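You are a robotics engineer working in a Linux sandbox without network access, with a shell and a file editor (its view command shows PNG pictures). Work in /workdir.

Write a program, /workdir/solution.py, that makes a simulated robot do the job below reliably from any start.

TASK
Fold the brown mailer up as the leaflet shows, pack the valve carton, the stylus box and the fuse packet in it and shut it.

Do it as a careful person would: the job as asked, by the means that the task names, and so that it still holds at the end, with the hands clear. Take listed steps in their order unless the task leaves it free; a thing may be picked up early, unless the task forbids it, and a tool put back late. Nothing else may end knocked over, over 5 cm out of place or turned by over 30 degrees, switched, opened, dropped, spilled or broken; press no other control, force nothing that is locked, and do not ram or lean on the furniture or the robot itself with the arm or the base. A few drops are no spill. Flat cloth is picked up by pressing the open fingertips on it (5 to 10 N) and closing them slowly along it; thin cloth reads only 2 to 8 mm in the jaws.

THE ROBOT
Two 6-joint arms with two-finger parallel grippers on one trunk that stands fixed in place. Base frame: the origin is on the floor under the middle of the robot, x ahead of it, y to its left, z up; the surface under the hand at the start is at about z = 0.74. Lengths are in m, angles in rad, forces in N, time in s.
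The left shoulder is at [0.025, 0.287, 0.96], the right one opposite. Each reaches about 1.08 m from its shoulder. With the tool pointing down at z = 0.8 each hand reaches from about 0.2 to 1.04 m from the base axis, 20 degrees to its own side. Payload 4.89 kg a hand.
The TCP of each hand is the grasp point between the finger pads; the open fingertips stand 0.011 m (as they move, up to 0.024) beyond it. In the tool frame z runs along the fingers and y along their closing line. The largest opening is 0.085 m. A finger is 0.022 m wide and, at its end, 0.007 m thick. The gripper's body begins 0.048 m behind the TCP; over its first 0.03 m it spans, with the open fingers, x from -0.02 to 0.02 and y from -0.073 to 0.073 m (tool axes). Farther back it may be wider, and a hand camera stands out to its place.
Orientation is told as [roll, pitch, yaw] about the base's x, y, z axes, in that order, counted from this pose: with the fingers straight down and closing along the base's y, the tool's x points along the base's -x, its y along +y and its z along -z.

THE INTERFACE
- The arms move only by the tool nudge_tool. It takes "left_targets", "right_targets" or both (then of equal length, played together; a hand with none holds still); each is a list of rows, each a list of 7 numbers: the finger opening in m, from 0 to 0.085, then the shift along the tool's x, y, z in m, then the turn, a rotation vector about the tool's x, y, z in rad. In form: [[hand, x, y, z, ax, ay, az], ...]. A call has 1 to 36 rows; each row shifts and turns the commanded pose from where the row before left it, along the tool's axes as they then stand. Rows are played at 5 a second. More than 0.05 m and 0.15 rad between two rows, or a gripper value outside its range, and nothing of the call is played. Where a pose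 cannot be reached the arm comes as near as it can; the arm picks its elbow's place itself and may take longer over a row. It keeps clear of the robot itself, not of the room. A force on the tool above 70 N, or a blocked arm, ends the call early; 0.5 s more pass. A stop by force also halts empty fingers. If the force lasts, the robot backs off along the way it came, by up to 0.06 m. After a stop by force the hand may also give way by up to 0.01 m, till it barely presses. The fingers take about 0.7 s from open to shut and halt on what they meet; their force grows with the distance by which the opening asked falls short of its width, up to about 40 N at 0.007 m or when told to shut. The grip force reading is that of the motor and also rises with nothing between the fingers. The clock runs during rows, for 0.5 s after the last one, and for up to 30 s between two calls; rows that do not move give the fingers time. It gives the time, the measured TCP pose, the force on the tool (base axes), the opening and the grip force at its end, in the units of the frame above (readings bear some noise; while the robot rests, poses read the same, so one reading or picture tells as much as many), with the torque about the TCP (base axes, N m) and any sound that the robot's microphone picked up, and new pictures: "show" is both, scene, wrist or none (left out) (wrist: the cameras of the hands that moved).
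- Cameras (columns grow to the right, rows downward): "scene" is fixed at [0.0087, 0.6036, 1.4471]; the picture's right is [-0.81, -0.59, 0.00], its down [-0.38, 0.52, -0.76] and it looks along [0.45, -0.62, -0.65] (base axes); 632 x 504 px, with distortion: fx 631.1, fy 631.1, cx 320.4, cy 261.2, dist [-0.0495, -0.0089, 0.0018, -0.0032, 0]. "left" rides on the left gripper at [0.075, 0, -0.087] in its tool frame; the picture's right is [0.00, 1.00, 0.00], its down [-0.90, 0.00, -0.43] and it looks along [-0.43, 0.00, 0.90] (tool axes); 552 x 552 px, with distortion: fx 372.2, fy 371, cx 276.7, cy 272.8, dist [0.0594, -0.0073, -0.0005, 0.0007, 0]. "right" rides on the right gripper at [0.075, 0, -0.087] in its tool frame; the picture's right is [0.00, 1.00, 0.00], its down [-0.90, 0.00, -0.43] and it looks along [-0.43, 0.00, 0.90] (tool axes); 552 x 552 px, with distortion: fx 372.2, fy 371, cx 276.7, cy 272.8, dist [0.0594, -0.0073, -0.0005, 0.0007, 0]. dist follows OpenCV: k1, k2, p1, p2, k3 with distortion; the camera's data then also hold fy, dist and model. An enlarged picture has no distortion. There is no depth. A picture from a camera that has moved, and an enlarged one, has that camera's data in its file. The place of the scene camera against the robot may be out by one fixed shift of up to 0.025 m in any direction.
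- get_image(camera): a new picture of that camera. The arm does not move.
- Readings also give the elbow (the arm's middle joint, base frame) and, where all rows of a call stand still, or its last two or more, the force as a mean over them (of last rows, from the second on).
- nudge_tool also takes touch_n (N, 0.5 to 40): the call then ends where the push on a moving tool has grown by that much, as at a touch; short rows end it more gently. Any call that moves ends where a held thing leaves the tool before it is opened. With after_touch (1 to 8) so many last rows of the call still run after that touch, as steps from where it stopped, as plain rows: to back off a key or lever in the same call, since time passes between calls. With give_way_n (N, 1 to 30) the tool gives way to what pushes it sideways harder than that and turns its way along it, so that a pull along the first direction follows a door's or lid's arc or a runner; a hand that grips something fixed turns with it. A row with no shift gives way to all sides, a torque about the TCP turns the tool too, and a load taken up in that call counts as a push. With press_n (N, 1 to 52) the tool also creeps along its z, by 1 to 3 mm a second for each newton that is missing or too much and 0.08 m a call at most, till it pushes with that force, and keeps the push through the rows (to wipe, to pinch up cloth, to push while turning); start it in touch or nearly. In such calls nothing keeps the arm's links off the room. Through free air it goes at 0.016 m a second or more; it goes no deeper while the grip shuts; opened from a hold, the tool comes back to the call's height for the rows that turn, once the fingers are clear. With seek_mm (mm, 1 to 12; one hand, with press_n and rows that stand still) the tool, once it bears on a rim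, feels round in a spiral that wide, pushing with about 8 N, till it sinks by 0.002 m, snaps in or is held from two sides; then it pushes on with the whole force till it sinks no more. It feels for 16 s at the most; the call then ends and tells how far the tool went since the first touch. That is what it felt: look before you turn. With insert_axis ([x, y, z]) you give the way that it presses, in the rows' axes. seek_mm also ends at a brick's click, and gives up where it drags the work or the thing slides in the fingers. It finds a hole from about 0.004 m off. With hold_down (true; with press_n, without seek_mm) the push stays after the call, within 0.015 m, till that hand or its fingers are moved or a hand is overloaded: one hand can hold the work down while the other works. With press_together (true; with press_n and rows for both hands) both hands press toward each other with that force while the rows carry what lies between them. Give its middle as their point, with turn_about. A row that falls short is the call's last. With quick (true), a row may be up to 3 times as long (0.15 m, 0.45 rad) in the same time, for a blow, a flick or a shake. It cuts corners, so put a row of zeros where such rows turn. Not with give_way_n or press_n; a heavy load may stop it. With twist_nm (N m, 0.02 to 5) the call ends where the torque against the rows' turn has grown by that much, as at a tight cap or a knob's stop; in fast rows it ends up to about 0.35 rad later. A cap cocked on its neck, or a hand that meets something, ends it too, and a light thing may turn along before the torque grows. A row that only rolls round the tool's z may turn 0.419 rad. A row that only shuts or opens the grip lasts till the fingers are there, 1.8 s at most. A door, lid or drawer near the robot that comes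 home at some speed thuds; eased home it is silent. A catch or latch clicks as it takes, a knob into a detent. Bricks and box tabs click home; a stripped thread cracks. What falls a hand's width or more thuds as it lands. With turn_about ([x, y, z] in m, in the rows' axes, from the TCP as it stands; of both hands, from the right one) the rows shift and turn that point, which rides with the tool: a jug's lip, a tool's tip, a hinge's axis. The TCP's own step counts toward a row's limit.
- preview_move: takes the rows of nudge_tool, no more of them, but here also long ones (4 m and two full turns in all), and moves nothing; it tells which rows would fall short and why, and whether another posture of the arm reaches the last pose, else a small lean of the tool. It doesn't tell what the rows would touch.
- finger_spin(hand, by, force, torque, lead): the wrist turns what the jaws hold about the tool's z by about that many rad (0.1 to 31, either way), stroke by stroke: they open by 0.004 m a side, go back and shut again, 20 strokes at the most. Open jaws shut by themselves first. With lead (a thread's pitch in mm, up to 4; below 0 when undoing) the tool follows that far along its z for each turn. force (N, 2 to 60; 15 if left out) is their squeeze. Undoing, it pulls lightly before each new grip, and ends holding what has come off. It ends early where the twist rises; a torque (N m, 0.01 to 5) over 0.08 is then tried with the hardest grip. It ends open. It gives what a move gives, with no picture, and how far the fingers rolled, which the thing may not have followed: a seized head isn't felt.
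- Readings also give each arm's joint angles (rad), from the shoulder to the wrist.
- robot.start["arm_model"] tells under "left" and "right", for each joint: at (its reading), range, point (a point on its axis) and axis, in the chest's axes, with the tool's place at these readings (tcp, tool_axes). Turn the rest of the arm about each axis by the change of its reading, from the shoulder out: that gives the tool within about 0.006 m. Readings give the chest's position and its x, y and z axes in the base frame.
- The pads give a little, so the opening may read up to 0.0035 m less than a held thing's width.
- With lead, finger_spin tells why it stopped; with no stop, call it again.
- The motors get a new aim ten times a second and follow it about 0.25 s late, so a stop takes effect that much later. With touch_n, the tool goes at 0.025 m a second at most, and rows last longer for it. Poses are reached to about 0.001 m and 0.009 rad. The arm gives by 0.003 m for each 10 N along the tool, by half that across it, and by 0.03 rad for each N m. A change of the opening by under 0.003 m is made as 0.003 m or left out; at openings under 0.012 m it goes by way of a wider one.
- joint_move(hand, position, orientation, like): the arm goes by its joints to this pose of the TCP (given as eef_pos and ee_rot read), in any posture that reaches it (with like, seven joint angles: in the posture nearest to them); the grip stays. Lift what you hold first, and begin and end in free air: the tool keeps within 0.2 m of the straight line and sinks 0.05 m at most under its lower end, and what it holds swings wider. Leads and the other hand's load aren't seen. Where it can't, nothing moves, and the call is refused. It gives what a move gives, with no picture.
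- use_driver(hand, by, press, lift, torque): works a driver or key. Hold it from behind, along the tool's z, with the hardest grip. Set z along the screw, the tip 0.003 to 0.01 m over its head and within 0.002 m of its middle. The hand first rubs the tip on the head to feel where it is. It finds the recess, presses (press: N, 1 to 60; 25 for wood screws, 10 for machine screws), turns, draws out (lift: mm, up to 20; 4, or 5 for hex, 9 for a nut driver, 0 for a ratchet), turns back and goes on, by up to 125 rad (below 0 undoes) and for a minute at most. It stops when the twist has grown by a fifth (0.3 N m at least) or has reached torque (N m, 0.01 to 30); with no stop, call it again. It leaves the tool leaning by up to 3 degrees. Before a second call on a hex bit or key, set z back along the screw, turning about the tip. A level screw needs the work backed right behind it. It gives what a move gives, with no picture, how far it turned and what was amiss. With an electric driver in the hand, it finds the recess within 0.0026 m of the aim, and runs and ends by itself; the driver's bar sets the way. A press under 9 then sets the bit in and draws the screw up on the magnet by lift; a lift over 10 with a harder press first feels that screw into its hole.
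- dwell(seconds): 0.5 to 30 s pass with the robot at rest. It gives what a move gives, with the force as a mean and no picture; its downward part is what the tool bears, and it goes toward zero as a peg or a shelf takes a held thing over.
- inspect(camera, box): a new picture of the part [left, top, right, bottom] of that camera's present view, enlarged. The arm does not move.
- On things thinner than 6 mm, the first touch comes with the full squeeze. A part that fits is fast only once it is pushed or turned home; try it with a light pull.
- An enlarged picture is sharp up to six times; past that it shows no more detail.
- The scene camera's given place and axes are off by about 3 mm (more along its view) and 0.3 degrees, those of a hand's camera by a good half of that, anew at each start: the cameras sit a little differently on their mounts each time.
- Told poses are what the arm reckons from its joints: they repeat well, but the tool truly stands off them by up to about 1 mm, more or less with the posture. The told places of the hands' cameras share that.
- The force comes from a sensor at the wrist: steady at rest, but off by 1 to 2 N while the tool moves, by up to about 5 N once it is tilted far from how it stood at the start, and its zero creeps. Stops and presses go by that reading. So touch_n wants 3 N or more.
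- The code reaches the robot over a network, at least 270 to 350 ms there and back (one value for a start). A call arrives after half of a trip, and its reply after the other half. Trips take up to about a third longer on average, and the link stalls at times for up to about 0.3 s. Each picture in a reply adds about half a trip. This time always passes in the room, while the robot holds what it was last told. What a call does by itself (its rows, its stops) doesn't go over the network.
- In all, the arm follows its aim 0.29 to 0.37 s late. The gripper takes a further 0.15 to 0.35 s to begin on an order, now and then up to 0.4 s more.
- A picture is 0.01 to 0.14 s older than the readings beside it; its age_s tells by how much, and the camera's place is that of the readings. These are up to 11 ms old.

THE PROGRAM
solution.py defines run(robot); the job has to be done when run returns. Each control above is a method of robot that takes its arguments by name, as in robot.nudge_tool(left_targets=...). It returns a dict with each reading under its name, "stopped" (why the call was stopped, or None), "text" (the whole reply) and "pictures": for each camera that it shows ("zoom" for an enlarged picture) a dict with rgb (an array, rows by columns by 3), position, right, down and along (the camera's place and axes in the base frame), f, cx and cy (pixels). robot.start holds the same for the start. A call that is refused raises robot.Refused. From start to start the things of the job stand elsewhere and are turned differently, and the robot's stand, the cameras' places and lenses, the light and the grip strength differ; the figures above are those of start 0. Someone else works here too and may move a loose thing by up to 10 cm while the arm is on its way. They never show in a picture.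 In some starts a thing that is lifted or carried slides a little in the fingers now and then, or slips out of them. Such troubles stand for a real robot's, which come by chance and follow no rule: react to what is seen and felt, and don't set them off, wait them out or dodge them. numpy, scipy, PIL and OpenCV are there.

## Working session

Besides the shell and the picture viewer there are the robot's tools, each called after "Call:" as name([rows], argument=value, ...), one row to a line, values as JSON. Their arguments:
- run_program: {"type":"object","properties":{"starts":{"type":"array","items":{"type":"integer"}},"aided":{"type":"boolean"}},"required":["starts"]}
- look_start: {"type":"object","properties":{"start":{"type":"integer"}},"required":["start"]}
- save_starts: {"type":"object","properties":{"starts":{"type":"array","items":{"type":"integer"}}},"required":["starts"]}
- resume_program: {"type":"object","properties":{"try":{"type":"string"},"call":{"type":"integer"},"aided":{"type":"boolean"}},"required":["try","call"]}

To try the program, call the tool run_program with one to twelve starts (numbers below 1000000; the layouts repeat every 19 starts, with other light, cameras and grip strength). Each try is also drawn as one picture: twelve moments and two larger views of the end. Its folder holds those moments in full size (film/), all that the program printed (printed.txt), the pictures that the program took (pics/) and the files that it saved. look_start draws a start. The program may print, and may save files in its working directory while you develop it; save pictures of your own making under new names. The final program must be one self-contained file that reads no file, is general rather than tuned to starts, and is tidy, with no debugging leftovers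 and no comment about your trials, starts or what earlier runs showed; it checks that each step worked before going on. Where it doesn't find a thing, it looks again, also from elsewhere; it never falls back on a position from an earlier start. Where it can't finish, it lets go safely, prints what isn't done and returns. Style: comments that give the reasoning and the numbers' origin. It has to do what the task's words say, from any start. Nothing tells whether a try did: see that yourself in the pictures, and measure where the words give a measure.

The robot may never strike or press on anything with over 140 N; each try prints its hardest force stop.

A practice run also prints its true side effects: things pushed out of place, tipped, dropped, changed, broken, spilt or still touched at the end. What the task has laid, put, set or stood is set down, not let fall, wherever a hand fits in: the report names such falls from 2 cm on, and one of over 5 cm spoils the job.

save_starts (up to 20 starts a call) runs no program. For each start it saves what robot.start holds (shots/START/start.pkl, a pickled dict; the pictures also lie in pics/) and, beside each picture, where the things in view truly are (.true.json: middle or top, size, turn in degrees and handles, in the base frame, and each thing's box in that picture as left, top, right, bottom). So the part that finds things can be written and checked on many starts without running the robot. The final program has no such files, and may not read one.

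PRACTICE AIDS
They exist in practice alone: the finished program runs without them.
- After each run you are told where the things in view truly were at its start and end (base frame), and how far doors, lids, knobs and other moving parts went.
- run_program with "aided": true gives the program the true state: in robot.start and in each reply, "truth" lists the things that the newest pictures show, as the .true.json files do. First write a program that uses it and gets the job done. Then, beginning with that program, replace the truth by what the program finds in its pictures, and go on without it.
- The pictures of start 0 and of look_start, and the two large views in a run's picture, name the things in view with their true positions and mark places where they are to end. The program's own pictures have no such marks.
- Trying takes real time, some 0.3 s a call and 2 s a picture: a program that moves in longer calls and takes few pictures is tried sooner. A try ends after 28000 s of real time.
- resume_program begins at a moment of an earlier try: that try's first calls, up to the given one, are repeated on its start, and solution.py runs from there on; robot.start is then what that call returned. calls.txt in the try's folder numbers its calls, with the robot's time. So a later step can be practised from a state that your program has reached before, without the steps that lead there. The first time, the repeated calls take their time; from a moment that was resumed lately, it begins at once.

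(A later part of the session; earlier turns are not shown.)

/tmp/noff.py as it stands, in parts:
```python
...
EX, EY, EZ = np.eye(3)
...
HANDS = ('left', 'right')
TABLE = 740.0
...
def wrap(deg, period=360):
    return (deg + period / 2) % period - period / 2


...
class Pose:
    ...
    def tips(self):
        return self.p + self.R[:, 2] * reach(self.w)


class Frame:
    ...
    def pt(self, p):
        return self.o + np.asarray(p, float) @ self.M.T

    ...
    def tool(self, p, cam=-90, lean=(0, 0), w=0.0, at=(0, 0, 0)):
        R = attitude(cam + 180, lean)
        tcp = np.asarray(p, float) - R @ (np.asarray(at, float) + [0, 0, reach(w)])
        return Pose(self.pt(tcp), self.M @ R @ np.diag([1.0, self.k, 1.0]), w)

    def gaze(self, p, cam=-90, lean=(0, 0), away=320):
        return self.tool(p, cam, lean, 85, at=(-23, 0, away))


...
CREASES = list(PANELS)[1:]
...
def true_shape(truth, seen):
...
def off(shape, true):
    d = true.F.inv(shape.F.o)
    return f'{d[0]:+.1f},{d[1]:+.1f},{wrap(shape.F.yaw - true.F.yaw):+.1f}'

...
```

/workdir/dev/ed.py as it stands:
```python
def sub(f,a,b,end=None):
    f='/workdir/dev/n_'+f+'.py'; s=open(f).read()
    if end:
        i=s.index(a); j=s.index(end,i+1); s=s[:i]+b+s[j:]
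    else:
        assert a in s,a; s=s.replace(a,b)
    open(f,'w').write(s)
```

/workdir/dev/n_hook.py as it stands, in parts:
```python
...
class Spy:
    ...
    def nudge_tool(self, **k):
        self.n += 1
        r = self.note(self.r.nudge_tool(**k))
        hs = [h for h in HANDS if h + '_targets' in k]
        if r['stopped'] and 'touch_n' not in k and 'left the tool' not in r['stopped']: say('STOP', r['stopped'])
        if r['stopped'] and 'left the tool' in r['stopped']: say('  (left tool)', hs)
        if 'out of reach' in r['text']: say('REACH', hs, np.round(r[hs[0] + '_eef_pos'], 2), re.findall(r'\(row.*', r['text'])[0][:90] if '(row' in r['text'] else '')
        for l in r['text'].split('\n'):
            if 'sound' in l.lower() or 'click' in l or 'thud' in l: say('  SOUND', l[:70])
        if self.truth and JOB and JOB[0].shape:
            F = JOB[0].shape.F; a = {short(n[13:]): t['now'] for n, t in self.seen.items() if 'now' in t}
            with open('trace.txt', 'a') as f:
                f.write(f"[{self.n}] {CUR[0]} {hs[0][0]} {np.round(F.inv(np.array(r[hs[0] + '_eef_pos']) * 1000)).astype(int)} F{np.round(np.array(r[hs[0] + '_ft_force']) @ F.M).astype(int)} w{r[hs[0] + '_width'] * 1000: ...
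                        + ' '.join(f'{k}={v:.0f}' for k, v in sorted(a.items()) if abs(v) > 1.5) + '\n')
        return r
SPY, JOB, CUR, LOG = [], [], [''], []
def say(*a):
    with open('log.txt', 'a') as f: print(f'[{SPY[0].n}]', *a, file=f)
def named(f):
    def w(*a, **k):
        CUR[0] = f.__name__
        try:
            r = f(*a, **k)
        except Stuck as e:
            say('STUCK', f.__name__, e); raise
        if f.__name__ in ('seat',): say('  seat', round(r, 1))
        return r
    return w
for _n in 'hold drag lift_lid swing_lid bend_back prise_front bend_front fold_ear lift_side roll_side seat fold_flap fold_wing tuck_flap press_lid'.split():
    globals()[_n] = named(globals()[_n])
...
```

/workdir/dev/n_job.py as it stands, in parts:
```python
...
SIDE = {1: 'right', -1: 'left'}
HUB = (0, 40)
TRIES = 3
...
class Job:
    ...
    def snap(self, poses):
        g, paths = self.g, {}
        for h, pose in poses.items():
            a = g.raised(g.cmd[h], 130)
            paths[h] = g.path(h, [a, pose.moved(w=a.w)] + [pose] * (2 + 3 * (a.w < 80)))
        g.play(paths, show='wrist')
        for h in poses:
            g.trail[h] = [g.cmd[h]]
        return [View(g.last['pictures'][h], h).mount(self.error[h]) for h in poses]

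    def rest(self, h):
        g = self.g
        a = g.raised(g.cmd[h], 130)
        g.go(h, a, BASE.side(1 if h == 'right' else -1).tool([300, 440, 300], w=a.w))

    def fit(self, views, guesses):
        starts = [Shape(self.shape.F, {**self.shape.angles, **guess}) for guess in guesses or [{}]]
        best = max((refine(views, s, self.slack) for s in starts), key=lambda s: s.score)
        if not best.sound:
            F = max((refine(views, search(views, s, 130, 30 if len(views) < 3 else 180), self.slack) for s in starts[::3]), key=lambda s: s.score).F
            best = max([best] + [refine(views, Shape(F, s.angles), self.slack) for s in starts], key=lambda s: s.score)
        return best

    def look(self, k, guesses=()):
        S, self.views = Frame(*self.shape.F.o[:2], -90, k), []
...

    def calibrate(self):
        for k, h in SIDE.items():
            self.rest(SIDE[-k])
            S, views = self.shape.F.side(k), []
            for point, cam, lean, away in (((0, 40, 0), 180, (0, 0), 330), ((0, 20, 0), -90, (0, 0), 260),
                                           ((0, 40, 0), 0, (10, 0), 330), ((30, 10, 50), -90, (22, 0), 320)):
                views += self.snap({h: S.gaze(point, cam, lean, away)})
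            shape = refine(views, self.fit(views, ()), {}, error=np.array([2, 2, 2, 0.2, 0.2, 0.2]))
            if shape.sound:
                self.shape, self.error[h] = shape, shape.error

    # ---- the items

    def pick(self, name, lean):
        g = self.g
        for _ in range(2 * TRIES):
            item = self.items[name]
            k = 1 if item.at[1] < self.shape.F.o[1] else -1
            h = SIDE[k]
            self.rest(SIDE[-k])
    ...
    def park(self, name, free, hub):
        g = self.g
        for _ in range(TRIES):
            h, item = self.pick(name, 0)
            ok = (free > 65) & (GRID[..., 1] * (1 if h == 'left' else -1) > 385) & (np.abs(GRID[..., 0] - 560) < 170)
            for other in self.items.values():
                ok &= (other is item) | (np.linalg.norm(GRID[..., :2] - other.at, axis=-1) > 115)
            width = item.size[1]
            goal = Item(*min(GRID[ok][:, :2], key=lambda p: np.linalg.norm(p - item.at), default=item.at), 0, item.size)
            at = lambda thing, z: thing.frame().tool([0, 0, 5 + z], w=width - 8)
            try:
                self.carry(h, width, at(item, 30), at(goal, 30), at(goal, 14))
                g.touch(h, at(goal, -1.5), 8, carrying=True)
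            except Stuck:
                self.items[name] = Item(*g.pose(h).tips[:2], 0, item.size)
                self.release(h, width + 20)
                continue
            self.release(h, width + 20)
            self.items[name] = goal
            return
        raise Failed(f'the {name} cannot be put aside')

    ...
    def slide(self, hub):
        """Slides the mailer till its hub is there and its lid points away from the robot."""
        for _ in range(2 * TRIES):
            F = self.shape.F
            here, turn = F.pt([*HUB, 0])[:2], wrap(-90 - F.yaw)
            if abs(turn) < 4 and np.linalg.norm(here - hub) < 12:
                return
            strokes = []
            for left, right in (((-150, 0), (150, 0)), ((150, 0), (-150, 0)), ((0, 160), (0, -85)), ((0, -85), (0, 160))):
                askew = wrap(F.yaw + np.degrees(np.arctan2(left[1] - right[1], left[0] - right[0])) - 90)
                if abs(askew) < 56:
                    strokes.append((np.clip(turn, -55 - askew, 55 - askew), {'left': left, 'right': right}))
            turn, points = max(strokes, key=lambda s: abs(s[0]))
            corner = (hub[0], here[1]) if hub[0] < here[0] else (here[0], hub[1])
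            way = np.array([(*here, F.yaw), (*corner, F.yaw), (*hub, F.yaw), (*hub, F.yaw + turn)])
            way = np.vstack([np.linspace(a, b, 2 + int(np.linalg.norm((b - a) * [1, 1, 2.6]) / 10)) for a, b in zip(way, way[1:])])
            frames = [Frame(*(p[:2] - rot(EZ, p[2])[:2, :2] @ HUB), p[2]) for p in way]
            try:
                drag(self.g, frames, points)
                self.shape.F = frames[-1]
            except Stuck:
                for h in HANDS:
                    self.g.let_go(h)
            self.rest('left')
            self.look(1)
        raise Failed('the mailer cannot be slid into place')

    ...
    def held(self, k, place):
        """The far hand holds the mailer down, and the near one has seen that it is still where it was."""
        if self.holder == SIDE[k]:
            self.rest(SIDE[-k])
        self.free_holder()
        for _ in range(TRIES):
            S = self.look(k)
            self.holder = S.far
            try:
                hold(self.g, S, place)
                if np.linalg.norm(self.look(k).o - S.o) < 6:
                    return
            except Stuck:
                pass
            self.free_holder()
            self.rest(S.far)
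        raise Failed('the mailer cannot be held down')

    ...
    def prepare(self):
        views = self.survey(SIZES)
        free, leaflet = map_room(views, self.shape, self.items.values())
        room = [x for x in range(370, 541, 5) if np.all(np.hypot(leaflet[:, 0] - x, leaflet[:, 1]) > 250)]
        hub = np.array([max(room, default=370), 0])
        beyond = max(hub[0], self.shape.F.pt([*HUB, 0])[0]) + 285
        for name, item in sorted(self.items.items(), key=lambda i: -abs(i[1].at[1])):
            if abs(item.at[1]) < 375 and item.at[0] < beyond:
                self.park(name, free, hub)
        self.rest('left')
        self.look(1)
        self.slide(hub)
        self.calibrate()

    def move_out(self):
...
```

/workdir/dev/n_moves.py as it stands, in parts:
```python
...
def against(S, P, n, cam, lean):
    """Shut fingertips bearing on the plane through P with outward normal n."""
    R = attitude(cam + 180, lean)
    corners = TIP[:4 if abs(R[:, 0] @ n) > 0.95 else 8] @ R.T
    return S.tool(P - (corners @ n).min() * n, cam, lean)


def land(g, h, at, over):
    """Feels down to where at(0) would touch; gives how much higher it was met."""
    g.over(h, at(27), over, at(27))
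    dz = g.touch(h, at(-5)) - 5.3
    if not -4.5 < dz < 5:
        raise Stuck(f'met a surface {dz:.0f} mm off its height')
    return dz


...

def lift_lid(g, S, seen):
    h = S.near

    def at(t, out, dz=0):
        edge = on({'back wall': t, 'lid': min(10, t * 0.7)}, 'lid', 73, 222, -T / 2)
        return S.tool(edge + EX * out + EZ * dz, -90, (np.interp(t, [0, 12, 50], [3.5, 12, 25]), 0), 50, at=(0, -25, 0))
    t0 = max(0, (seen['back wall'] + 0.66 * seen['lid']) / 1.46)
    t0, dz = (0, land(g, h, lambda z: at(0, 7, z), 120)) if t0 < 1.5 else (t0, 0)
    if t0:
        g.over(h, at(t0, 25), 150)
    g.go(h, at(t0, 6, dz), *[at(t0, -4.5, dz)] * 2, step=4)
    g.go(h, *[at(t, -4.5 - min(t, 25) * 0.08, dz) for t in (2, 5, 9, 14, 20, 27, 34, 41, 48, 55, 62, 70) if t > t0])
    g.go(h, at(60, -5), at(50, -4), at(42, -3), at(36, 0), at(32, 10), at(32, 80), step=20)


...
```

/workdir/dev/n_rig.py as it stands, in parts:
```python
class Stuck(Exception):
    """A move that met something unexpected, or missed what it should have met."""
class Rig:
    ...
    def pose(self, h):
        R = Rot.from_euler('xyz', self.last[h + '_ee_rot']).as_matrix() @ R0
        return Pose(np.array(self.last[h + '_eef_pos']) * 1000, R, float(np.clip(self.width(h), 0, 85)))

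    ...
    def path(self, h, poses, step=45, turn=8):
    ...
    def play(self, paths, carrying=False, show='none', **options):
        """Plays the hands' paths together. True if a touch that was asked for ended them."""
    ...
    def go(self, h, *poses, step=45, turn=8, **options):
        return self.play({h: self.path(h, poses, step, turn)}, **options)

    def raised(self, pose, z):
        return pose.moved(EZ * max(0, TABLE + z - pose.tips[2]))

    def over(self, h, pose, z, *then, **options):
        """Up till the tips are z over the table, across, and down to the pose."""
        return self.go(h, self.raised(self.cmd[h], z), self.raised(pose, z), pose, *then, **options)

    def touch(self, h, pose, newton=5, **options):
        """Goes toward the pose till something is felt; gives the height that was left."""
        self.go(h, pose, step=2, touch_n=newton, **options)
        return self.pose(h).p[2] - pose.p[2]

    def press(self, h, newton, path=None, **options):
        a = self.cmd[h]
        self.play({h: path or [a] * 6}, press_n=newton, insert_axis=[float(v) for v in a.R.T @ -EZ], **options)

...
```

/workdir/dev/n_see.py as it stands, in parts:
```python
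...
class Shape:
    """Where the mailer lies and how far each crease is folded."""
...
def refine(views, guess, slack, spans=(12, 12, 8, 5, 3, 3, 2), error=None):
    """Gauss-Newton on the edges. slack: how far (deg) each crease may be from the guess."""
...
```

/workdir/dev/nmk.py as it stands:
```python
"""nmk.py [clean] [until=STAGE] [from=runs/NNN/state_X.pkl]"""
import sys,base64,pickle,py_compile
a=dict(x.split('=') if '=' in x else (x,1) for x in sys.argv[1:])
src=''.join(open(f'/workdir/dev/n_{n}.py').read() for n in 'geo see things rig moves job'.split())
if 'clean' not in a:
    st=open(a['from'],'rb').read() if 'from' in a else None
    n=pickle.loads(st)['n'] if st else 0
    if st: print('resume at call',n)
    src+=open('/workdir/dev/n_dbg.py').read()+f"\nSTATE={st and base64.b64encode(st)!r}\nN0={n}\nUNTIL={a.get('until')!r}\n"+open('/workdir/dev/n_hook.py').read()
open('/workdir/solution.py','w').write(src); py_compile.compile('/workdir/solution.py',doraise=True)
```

```bash
cd /workdir; cat > /tmp/e.py <<'E'
import sys; sys.path.insert(0,'/workdir/dev')
from ed import sub
sub('moves','def land(','''def land(g, h, at, over, clear=27):
    """Feels down from this clear height to where at(0) would touch; gives how much higher it was met."""
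    g.over(h, at(clear), over, at(clear))
    dz = g.touch(h, at(-5)) - 5.3
    if not -4.5 < dz < 5:
        raise Stuck(f'met a surface {dz:.0f} mm off its height')
    return dz


def holding(S, place, z):
    if place == 'flat floor':
        return S.tool([10, 0, T + z], 180, (-25, 0), 50, at=(11, 0, 0))
    if place == 'side panel':
        return S.tool([-172, 0, T + z], 180, (-15, 0), 50, at=(11, 0, 0))
    if place == 'floor corner':
        return S.tool([-55, 15, T + z], -90, (-35, -5), at=(0, 7, 0))
    if place == 'floor':
        return against(S, np.array([-20, 1, T + z]), EZ, -132, (-10, -6))
    return S.tool([-89.5, -18, 60.5 + z], 180, (-15, 0), 36, at=(-3.5, 0, 0))


def drag(g, frames, corners):
    """Each hand stands in one of the corners between an ear and a side panel; the card goes where they go."""
    cam = -90 if abs(wrap(frames[0].yaw + wrap(frames[-1].yaw - frames[0].yaw) / 2 + 90)) < 90 else 90

    def at(h, F, z, play=3):
        return Frame(*F.pt([*np.multiply(corners[h], (138.3 + play, 64.5 + play)), 0])[:2], F.yaw + cam + 90).tool([0, 0, z])
    dz = {h: land(g, h, lambda z: at(h, frames[0], z, 9), 110) + 0.5 for h in HANDS}
    g.play({h: [at(h, frames[0], dz[h], 9)] + [at(h, F, dz[h]) for F in frames + frames[-1:]]
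            + [at(h, frames[-1], z, 9) for z in (1, 10, 40, 80)] for h in HANDS})


''','def lift_lid')
sub('job','            strokes = []','''            strokes = []
            for left in ((-1, 1), (1, -1), (1, 1), (-1, -1)):
                askew = wrap(F.yaw + np.degrees(np.arctan2(67 * left[1], 141 * left[0])) - 90)
                if abs(askew) < 70:
                    part = np.clip(turn, -60 - askew, 60 - askew) if abs(turn) > 30 else turn
                    strokes.append((part, {'left': left, 'right': (-left[0], -left[1])}))
            turn, corners = max(strokes, key=lambda s: abs(s[0]) - 0.1 * s[0] * np.prod(s[1]['left']))
            if self.shape['back wall'] > 20:
                corners = {'left': (-1, -1), 'right': (1, -1)}
''','            corner = (hub[0]')
sub('job','drag(self.g, frames, points)','drag(self.g, frames, corners)')
sub('job','''        for _ in range(TRIES):
            S = self.look(k)
            self.holder = S.far''','''        g, clear = self.g, 25 if place == 'rim' else 68
        for _ in range(TRIES):
            S = self.look(k)
            self.holder = S.far
            try:
                g.over(S.far, holding(S, place, clear + 10), 110)
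                S = self.look(k)
                land(g, S.far, lambda z: holding(S, place, z), 0, clear)
                g.press(S.far, 35, hold_down=True)
''',"                if np.linalg.norm(self.look(k).o")
sub('job','''        return best

    def look''','''        for name in [n for n in CREASES if self.slack.get(n, 0) > 5]:
            if not best.sound:
                others = [Shape(best.F, {**best.angles, name: best[name] + d}) for d in (-30, -15, 15, 30)]
                best = max([best] + [refine(views, s, self.slack) for s in others], key=lambda s: s.score)
        return best

    def look''')
sub('job','    def calibrate(','''    def calibrate(self):
        for k, h in SIDE.items():
            self.rest(SIDE[-k])
            S, views = Frame(*self.shape.F.pt([*HUB, 0])[:2], -90, k), []
            for point, cam, lean, away in (((0, 0, 0), 180, (0, 0), 300), ((110, 0, 0), 180, (0, 0), 110), ((110, -40, 0), -90, (0, 0), 110),
                                           ((110, 0, 0), 0, (0, 0), 110), ((0, 0, 0), 0, (10, 0), 300), ((30, -30, 50), -90, (22, 0), 320)):
                views += self.snap({h: S.gaze(point, cam, lean, away)})
            shape = refine(views, self.fit(views, ()), {}, error=np.array([2, 2, 2, 0.2, 0.2, 0.2]))
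            if shape.sound:
                self.shape, self.error[h] = shape, shape.error

''','    # ---- the items')
sub('job','''        self.slide(hub)
        self.calibrate()
''','''        self.slide(hub)
''')
sub('job','''        beyond = max(''','''        self.calibrate()
        beyond = max(''')
sub('job','a = g.raised(g.cmd[h], 130)\n            paths[h]','a = g.raised(g.cmd[h], min(130, pose.tips[2] - TABLE))\n            paths[h]')
sub('hook',"'hold drag lift","'land drag lift")
sub('hook','''                        + ' '.join(f'{k}={v:.0f}' for k, v in sorted(a.items()) if abs(v) > 1.5) + '\\n')''','''                        + ' '.join(f'{k}={v:.0f}' for k, v in sorted(a.items()) if abs(v) > 1.5) + ' |' + off(JOB[0].shape, true_shape(self.truth, self.seen)) + '\\n')''')
sub('hook',"""    def w(*a, **k):
        CUR[0] = f.__name__""","""    def w(*a, **k):
        if f.__name__ != 'land' or CUR[0] == '-': CUR[0] = f.__name__""")
sub('hook',"say('STOP', r['stopped'])","say('STOP', r['stopped'][:110]); open(f'stop_{self.n}.txt', 'w').write(r['text'])")
sub('hook',"say('STUCK', f.__name__, e)","say('STUCK', f.__name__, str(e)[:50])")
E
python /tmp/e.py; python dev/nmk.py
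```

```text
(no output)
```

Call:
run_program(starts=[21,20], aided=true)

```text
start 21: the program ran to its end; ended at 407 s after 120 calls; force stops 0; side effects: none; picture: runs/045_start21/film.png
truly, at the start (base frame, m): brown mailer middle [0.479, -0.013, 0.741], turned -82.0 degrees; valve carton middle [0.555, 0.313, 0.752], turned 87.0 degrees; brown mailer inside top [0.483, -0.012, 0.743], turned -82.0 degrees; stylus box middle [0.491, -0.282, 0.749], turned 95.0 degrees; fuse packet middle [0.405, -0.304, 0.748], turned -68.0 degrees; brown mailer left back ear middle [0.542, 0.105, 0.741], turned to 0.0 degrees (shut 90.0, open 0.0); brown mailer left lid wing middle [0.623, 0.108, 0.741], turned to 0.0 degrees (shut 90.0, open 0.0); brown mailer right inner wall middle [0.506, -0.192, 0.741], turned to -0.0 degrees (shut 90.0, open 0.0); brown mailer left outer wall middle [0.462, 0.103, 0.741], turned to -0.0 degrees (shut 90.0, open 0.0); brown mailer left wall top middle [0.457, 0.135, 0.741], turned to -0.0 degrees (shut 90.0, open 0.0); brown mailer left inner wall middle [0.453, 0.166, 0.741], turned to -0.0 degrees (shut 90.0, open 0.0); brown mailer back wall middle [0.559, -0.001, 0.741], turned to -0.0 degrees (shut 90.0, open 0.0); brown mailer right wall top middle [0.501, -0.161, 0.741], turned to -0.0 degrees (shut 90.0, open 0.0); brown mailer lid middle [0.637, 0.011, 0.741], turned to -0.0 degrees (shut 90.0, open 0.0); brown mailer left front ear middle [0.385, 0.082, 0.741], turned to -0.0 degrees (shut 90.0, open 0.0); brown mailer right back ear middle [0.573, -0.107, 0.741], turned to 0.0 degrees (shut 90.0, open 0.0)
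truly, at the end (base frame, m): brown mailer middle [0.464, -0.003, 0.741], turned -89.0 degrees; valve carton middle [0.555, 0.391, 0.752], turned 0.0 degrees; brown mailer inside top [0.468, -0.003, 0.743], turned -89.0 degrees; stylus box middle [0.526, -0.39, 0.749], turned 179.0 degrees; fuse packet middle [0.405, -0.39, 0.748], turned -1.0 degrees; brown mailer right lid wing middle [0.521, -0.1, 0.85], turned to 1.3 degrees (shut 90.0, open 0.0); brown mailer left lid wing middle [0.518, 0.096, 0.85], turned to 0.1 degrees (shut 90.0, open 0.0); brown mailer right inner wall middle [0.467, -0.184, 0.742], turned to 0.1 degrees (shut 90.0, open 0.0); brown mailer tuck flap middle [0.522, -0.002, 0.925], turned to 0.3 degrees (shut 90.0, open 0.0); brown mailer right wall top middle [0.467, -0.152, 0.742], turned to 0.1 degrees (shut 90.0, open 0.0); brown mailer left inner wall middle [0.461, 0.179, 0.743], turned to 0.8 degrees (shut 90.0, open 0.0); brown mailer right back ear middle [0.524, -0.108, 0.769], turned to -13.3 degrees (shut 90.0, open 0.0); brown mailer left wall top middle [0.462, 0.147, 0.742], turned to -0.8 degrees (shut 90.0, open 0.0); brown mailer right outer wall middle [0.466, -0.12, 0.742], turned to 0.1 degrees (shut 90.0, open 0.0); brown mailer left back ear middle [0.52, 0.105, 0.769], turned to -13.3 degrees (shut 90.0, open 0.0); brown mailer right front ear middle [0.387, -0.111, 0.742], turned to 0.1 degrees (shut 90.0, open 0.0)
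truly, parts that move: brown mailer left back ear turns from 90 (shut) to 0 (open) degrees: 0 at the start, -27.8 to 0 on the way, -13.3 at the end; brown mailer left lid wing turns from 90 (shut) to 0 (open) degrees: 0 at the start, -0.1 to 0.1 on the way, 0.1 at the end; brown mailer right inner wall turns from 90 (shut) to 0 (open) degrees: -0 at the start, -0 to 0.1 on the way, 0.1 at the end; brown mailer left outer wall turns from 90 (shut) to 0 (open) degrees: -0 at the start, -0.3 to 0.8 on the way, 0.8 at the end; brown mailer left wall top turns from 90 (shut) to 0 (open) degrees: -0 at the start, -1.1 to -0 on the way, -0.8 at the end; brown mailer left inner wall turns from 90 (shut) to 0 (open) degrees: -0 at the start, -0 to 1.3 on the way, 0.8 at the end; brown mailer back wall turns from 90 (shut) to 0 (open) degrees: -0 at the start, -0 to 148.2 on the way, 87.8 at the end; brown mailer right wall top turns from 90 (shut) to 0 (open) degrees: -0 at the start, -0 to 0.1 on the way, 0.1 at the end
Not done: 118 the mailer cannot be held down

start 20: the program ran to its end; ended at 325 s after 96 calls; force stops 0; side effects: none; picture: runs/045_start20/film.png
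truly, at the start (base frame, m): brown mailer middle [0.532, -0.033, 0.741], turned 54.0 degrees; valve carton middle [0.517, 0.278, 0.752], turned -11.0 degrees; brown mailer inside top [0.528, -0.031, 0.743], turned 54.0 degrees; stylus box middle [0.543, -0.278, 0.749], turned -18.0 degrees; fuse packet middle [0.673, -0.171, 0.748], turned 22.0 degrees; brown mailer left front ear middle [0.533, -0.166, 0.741], turned to -0.0 degrees (shut 90.0, open 0.0); brown mailer right inner wall middle [0.638, 0.114, 0.741], turned to -0.0 degrees (shut 90.0, open 0.0); brown mailer right wall top middle [0.62, 0.088, 0.741], turned to -0.0 degrees (shut 90.0, open 0.0); brown mailer right back ear middle [0.531, 0.1, 0.741], turned to 0.0 degrees (shut 90.0, open 0.0); brown mailer left inner wall middle [0.425, -0.18, 0.741], turned to -0.0 degrees (shut 90.0, open 0.0); brown mailer left wall top middle [0.444, -0.154, 0.741], turned to -0.0 degrees (shut 90.0, open 0.0); brown mailer right outer wall middle [0.601, 0.062, 0.741], turned to -0.0 degrees (shut 90.0, open 0.0); brown mailer right lid wing middle [0.46, 0.14, 0.741], turned to 0.0 degrees (shut 90.0, open 0.0); brown mailer left outer wall middle [0.463, -0.128, 0.741], turned to -0.0 degrees (shut 90.0, open 0.0); brown mailer front wall middle [0.596, -0.08, 0.741], turned to 0.0 degrees (shut 90.0, open 0.0); brown mailer right front ear middle [0.659, 0.007, 0.741], turned to -0.0 degrees (shut 90.0, open 0.0)
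truly, at the end (base frame, m): brown mailer middle [0.487, -0.02, 0.742], turned -63.0 degrees; valve carton middle [0.514, 0.39, 0.752], turned 0.0 degrees; brown mailer inside top [0.49, -0.018, 0.743], turned -63.0 degrees; stylus box middle [0.547, -0.39, 0.749], turned -1.0 degrees; fuse packet middle [0.674, -0.39, 0.748], turned 0.0 degrees; brown mailer right front ear middle [0.465, -0.152, 0.742], turned to 0.1 degrees (shut 90.0, open 0.0); brown mailer right inner wall middle [0.569, -0.182, 0.742], turned to 0.0 degrees (shut 90.0, open 0.0); brown mailer left inner wall middle [0.405, 0.142, 0.742], turned to 0.0 degrees (shut 90.0, open 0.0); brown mailer right wall top middle [0.555, -0.154, 0.742], turned to 0.1 degrees (shut 90.0, open 0.0); brown mailer right outer wall middle [0.54, -0.125, 0.742], turned to -0.0 degrees (shut 90.0, open 0.0); brown mailer left wall top middle [0.419, 0.114, 0.742], turned to 0.1 degrees (shut 90.0, open 0.0); brown mailer left back ear middle [0.509, 0.112, 0.742], turned to 0.0 degrees (shut 90.0, open 0.0); brown mailer left outer wall middle [0.434, 0.085, 0.742], turned to -0.0 degrees (shut 90.0, open 0.0); brown mailer left lid wing middle [0.585, 0.14, 0.742], turned to -0.1 degrees (shut 90.0, open 0.0); brown mailer front wall middle [0.415, -0.056, 0.742], turned to -0.4 degrees (shut 90.0, open 0.0); brown mailer right back ear middle [0.606, -0.08, 0.742], turned to 0.1 degrees (shut 90.0, open 0.0)
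truly, parts that move: brown mailer left front ear turns from 90 (shut) to 0 (open) degrees: -0 at the start, -0 to 0.1 on the way, 0.1 at the end; brown mailer right inner wall turns from 90 (shut) to 0 (open) degrees: -0 at the start, -0 to -0 on the way, 0 at the end; brown mailer right wall top turns from 90 (shut) to 0 (open) degrees: -0 at the start, -0 to 0.1 on the way, 0.1 at the end; brown mailer right back ear turns from 90 (shut) to 0 (open) degrees: 0 at the start, 0 to 0.1 on the way, 0.1 at the end; brown mailer left inner wall turns from 90 (shut) to 0 (open) degrees: -0 at the start, -0 to -0 on the way, 0 at the end; brown mailer left wall top turns from 90 (shut) to 0 (open) degrees: -0 at the start, -0 to 0.1 on the way, 0.1 at the end; brown mailer right outer wall turns from 90 (shut) to 0 (open) degrees: -0 at the start, -0 to -0 on the way, -0 at the end; brown mailer right lid wing turns from 90 (shut) to 0 (open) degrees: 0 at the start, 0 to 0 on the way, 0 at the end
Not done: 94 the mailer cannot be slid into place
```

```bash
cd /workdir; ls dev; ls runs | tail -8; cat runs/045_start21/log.txt | tail -60; echo ------; cat runs/045_start20/log.txt | tail -60
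```

```text
aid.py
base.py
box.py
cam.py
coll.py
collmm.py
e1.py
e2.py
e3.py
e4.py
e5.py
ed.py
f1.py
f2.py
f3.py
g1.py
g2.py
g3.py
g4.py
h1.py
h2.py
h3.py
i1.py
i2.py
i3.py
i4.py
j1.py
j2.py
j3.py
j4.py
j5.py
k1.py
k2.py
k3.py
lay.py
lib.py
lib_old.py
m1.py
mech_ok_041.py
mk.sh
model.py
n_dbg.py
n_geo.py
n_hook.py
n_job.py
n_moves.py
n_rig.py
n_see.py
n_things.py
nmk.py
noff.sh
o1.py
off.sh
p1.py
panels.py
rig.py
t1.py
tile.py
042_start7
042_start9
043_start20
043_start21
044_start20
044_start21
045_start20
045_start21
[0] == prepare t=0 None
[10]             r err +1.6,+1.1,+0.1 1241/232
[17] -           l err -0.4,-2.5,-0.3 1264/185 moved -1,-4,-0
[52] -           r err +0.3,+1.6,+0.2 318/7
[59] drag        r err +0.5,+1.3,+0.2 317/8 moved 3,1,1
[59] == raise_back t=175 [466.  -3. -89.]
[60] -           r err +0.3,+1.4,+0.2 318/7
[62] -           r err +0.4,+1.4,+0.2 257/24
[66] land        r err +0.3,+1.7,+0.3 262/17
[72] lift_lid    r err +0.7,+1.5,+0.2 220/45 b=25(24)
[75] -           r err +0.5,+1.5,+0.2 224/37 Lbe=5(0) Rbe=-7(0)
[77] -           r err +0.8,+1.6,+0.2 273/33 Rbe=-8(0)
[81] land        r err +0.8,+1.4,+0.2 260/43
[85] swing_lid   r err +0.1,+1.8,+0.2 279/23 b=66(66)
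[92] bend_back   r err +0.5,+1.5,+0.2 308/33 b=88(88)
[92] == move_out t=343 [466.  -3. -89.]
[94] == raise_front t=348 [466.  -3. -89.]
[95] -           r err +0.6,+1.5,+0.3 315/25
[97] -           r err +0.6,+1.5,+0.2 291/28
[99] STUCK land met a surface 45 mm off its height
[103] land        r err +0.2,+1.7,+0.1 317/21
[105] -           r err +0.7,+1.5,+0.3 289/25
[107] STUCK land met a surface 45 mm off its height
[111] land        r err +0.3,+1.6,+0.1 314/21
[113] -           r err +0.6,+1.5,+0.2 288/20
[115] STUCK land met a surface 46 mm off its height
[118] FAILED the mailer cannot be held down
------
[0] == prepare t=0 None
[10]             r err +2.0,+0.6,+0.0 1256/160
[17] -           l err -0.6,-0.9,+0.1 1222/135
[52] -           r err +1.7,+0.6,-0.3 257/10
[59] drag        r err +0.7,+2.0,-0.4 276/9
[66] drag        r err +0.7,+2.0,-0.4 276/9
[73] drag        r err +0.8,+1.9,-0.4 276/9
[80] drag        r err +0.4,+2.3,-0.3 275/9
[87] drag        r err +0.7,+2.0,-0.3 274/11
[94] drag        r err -1.8,+1.5,-0.2 311/8 moved 18,13,27
[94] FAILED the mailer cannot be slid into place
```

```bash
cd /workdir/dev; cat n_geo.py n_rig.py
```

```text
import re

import cv2
import numpy as np
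from scipy.optimize import least_squares
from scipy.spatial.transform import Rotation as Rot

EX, EY, EZ = np.eye(3)
R0 = np.diag([-1.0, 1.0, -1.0])
HANDS = ('left', 'right')
TABLE = 740.0
T = 2.7


class Failed(Exception):
    """A step that cannot be finished; the text says which."""


def rot(axis, deg):
    return Rot.from_rotvec(np.radians(deg) * np.asarray(axis, float)).as_matrix()


def cs(deg):
    return np.cos(np.radians(deg)), np.sin(np.radians(deg))


def wrap(deg, period=360):
    return (deg + period / 2) % period - period / 2


def unit(v):
    return v / np.maximum(np.linalg.norm(v, axis=-1, keepdims=True), 1e-9)


def dot(a, b):
    return (a * b).sum(-1)


def reach(w):
    y = 37 - (85 - w) / 2
    return 11 + np.sqrt(57.5 ** 2 - y * y) - 44


def attitude(twist, lean):
    return Rot.from_rotvec([-lean[1], lean[0], 0], degrees=True).as_matrix() @ rot(EZ, twist) @ R0


def twist_lean(R):
    up = -R[:, 2]
    lean = unit(up[:2]) * np.degrees(np.arctan2(np.hypot(*up[:2]), up[2]))
    spin = Rot.from_rotvec([lean[1], -lean[0], 0], degrees=True).as_matrix() @ R @ R0
    return np.degrees(np.arctan2(spin[1, 0], spin[0, 0])), lean


class Pose:
    def __init__(self, p, R, w):
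        self.p, self.R, self.w = np.asarray(p, float), R, w

    def moved(self, d=0, w=None):
        return Pose(self.p + d, self.R, self.w if w is None else w)

    @property
    def tips(self):
        return self.p + self.R[:, 2] * reach(self.w)


class Frame:
    def __init__(self, x, y, yaw, k=1):
        self.o, self.yaw, self.k = np.array([x, y, TABLE], float), yaw, k
        self.M = rot(EZ, yaw) @ np.diag([k, 1.0, 1.0])
        self.near, self.far = ('right', 'left')[::k]

    def side(self, k):
        return Frame(*self.o[:2], self.yaw, k)

    def pt(self, p):
        return self.o + np.asarray(p, float) @ self.M.T

    def inv(self, P):
        return (np.asarray(P) - self.o) @ self.M

    def tool(self, p, cam=-90, lean=(0, 0), w=0.0, at=(0, 0, 0)):
        R = attitude(cam + 180, lean)
        tcp = np.asarray(p, float) - R @ (np.asarray(at, float) + [0, 0, reach(w)])
        return Pose(self.pt(tcp), self.M @ R @ np.diag([1.0, self.k, 1.0]), w)

    def gaze(self, p, cam=-90, lean=(0, 0), away=320):
        return self.tool(p, cam, lean, 85, at=(-23, 0, away))


def mirrored(outline, kx, ky=1):
    return [(kx * x, ky * y) for x, y in outline]


def whole(half):
    return half + mirrored(half, -1)[::-1]


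EAR = [(85, 55), (127.3, 55), (131.3, 59.3), (131.3, 92.3), (106, 106), (85, 107.5)]
WING = [(77, 112), (85, 112.7), (93, 116), (101, 121.5), (110, 131), (118, 141), (126, 153.5), (126, 185), (77, 203.3)]
PANELS = {
    'floor': (None, None, None, whole([(88.2, -51.5), (88.2, 51.5)])),
    'front wall': ('floor', (0, -51.5), -EX, whole([(85, -109.7), (85, -51.5)])),
    'back wall': ('floor', (0, 51.5), EX, whole([(85, 51.5), (85, 109.7)])),
    'lid': ('back wall', (0, 109.7), EX, whole([(77, 109.7), (77, 209.2)])),
    'tuck flap': ('lid', (0, 209.2), EX, whole([(73, 209.2), (73, 240), (71.3, 248.4), (66.5, 255.5), (59.4, 260.3), (51, 262)])),
}
for side_, k_ in (('left', -1), ('right', 1)):
    for name_, parent_, x_, outline_ in (
            ('front ear', 'front wall', 85, mirrored(EAR, 1, -1)),
            ('back ear', 'back wall', 85, EAR),
            ('outer wall', 'floor', 88.2, [(88.2, -53.5), (146.4, -53.5), (146.4, 53.5), (88.2, 53.5)]),
            ('wall top', side_ + ' outer wall', 146.4, [(146.4, -49.8), (153.2, -49.5), (153.2, 49.5), (146.4, 49.8)]),
            ('inner wall', side_ + ' wall top', 153.2, [(153.2, -49.5), (209, -46.4), (209, 46.4), (153.2, 49.5)]),
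            ('lid wing', 'lid', 77, WING)):
        PANELS[f'{side_} {name_}'] = (parent_, (k_ * x_, 0), -k_ * EY, mirrored(outline_, k_))
CREASES = list(PANELS)[1:]


def placed(angles):
    out = {'floor': (np.eye(3), EZ * T / 2)}
    for name in CREASES:
        parent, point, axis, _ = PANELS[name]
        (Rp, tp), R, p = out[parent], rot(axis, angles.get(name, 0.0)), np.array([*point, 0.0])
        out[name] = (Rp @ R, tp + Rp @ (p - R @ p))
    return out


def on(angles, name, x, y, z=0.0):
    R, t = placed(angles)[name]
    return R @ np.array([x, y, z], float) + t


def facing(angles, name):
    return -placed(angles)[name][0][:, 2]


class Stuck(Exception):
    """A move that met something unexpected, or missed what it should have met."""


class Rig:
    def __init__(self, robot):
        self.robot, self.last = robot, robot.start
        self.cmd = {h: self.pose(h) for h in HANDS}
        self.trail = {h: [] for h in HANDS}

    def width(self, h):
        return self.last[h + '_width'] * 1000

    def pose(self, h):
        R = Rot.from_euler('xyz', self.last[h + '_ee_rot']).as_matrix() @ R0
        return Pose(np.array(self.last[h + '_eef_pos']) * 1000, R, float(np.clip(self.width(h), 0, 85)))

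    def force(self, h):
        return np.array(self.last.get(h + '_mean force', self.last[h + '_ft_force']))

    def resync(self, h):
        self.cmd[h] = self.pose(h).moved(w=self.cmd[h].w)

    def path(self, h, poses, step=45, turn=8):
        out, a = [], self.cmd[h]
        for b in poses:
            (ta, la), (tb, lb) = twist_lean(a.R), twist_lean(b.R)
            swing = np.hypot(tb - ta, np.linalg.norm(lb - la))
            n = int(max(1, np.ceil(np.linalg.norm(b.p - a.p) / step), np.ceil(swing / turn)))
            for u in np.arange(1, n + 1) / n:
                out.append(Pose(a.p + (b.p - a.p) * u, attitude(ta + (tb - ta) * u, la + (lb - la) * u), b.w))
            a = b
        return out

    def rows(self, h, path):
        rows, a = [], self.cmd[h]
        for b in path:
            turn = Rot.from_matrix(a.R.T @ b.R).as_rotvec()
            rows.append([float(v) for v in (b.w / 1000, *(a.R.T @ (b.p - a.p) / 1000), *turn)])
            a = b
        return rows

    def play(self, paths, carrying=False, show='none', **options):
        """Plays the hands' paths together. True if a touch that was asked for ended them."""
        n = max(map(len, paths.values()))
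        paths = {h: p + p[-1:] * (n - len(p)) for h, p in paths.items()}
        for i in range(0, n, 36):
            self.last = self.robot.nudge_tool(**{h + '_targets': self.rows(h, p[i:i + 36]) for h, p in paths.items()},
                                              show=show if i + 36 >= n else 'none', **options)
            stop = self.last['stopped']
            row = re.search(r'row (\d+)', stop or '')
            done = min(n, i + (36 if not stop else int(row[1]) - 1 if row else 0))
            for h, p in paths.items():
                self.trail[h] += p[i:done]
                self.cmd[h] = p[min(done, n - 1) if stop else done - 1]
                if stop or 'press_n' in options or h + ' hand out of reach' in self.last['text']:
                    self.resync(h)
            if stop and 'left the tool' in stop and not carrying:
                rest = {h: self.path(h, p[done:done + 1]) + p[done + 1:] for h, p in paths.items()}
                return self.play(rest, carrying, show, **options)
            if stop and ('touch_n' not in options or 'left the tool' in stop):
                raise Stuck(stop)
            if stop:
                return True
        return False

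    def go(self, h, *poses, step=45, turn=8, **options):
        return self.play({h: self.path(h, poses, step, turn)}, **options)

    def raised(self, pose, z):
        return pose.moved(EZ * max(0, TABLE + z - pose.tips[2]))

    def over(self, h, pose, z, *then, **options):
        """Up till the tips are z over the table, across, and down to the pose."""
        return self.go(h, self.raised(self.cmd[h], z), self.raised(pose, z), pose, *then, **options)

    def touch(self, h, pose, newton=5, **options):
        """Goes toward the pose till something is felt; gives the height that was left."""
        self.go(h, pose, step=2, touch_n=newton, **options)
        return self.pose(h).p[2] - pose.p[2]

    def press(self, h, newton, path=None, **options):
        a = self.cmd[h]
        self.play({h: path or [a] * 6}, press_n=newton, insert_axis=[float(v) for v in a.R.T @ -EZ], **options)

    def let_go(self, h):
        self.resync(h)
        a = self.cmd[h].moved(w=min(85, self.cmd[h].w + 10 * (self.cmd[h].w > 0)))
        self.play({h: [a.moved(EZ * z) for z in (0, 10, 20, 25, 25)]})
        self.resync(h)

    def back_out(self, h):
        """The way that the hand came in is the one way known to be open."""
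        if self.trail[h]:
            self.go(h, *self.trail[h][::-1])

    def wait(self, seconds):
        for left in range(seconds, 0, -30):
            self.last = self.robot.dwell(seconds=min(left, 30))
```

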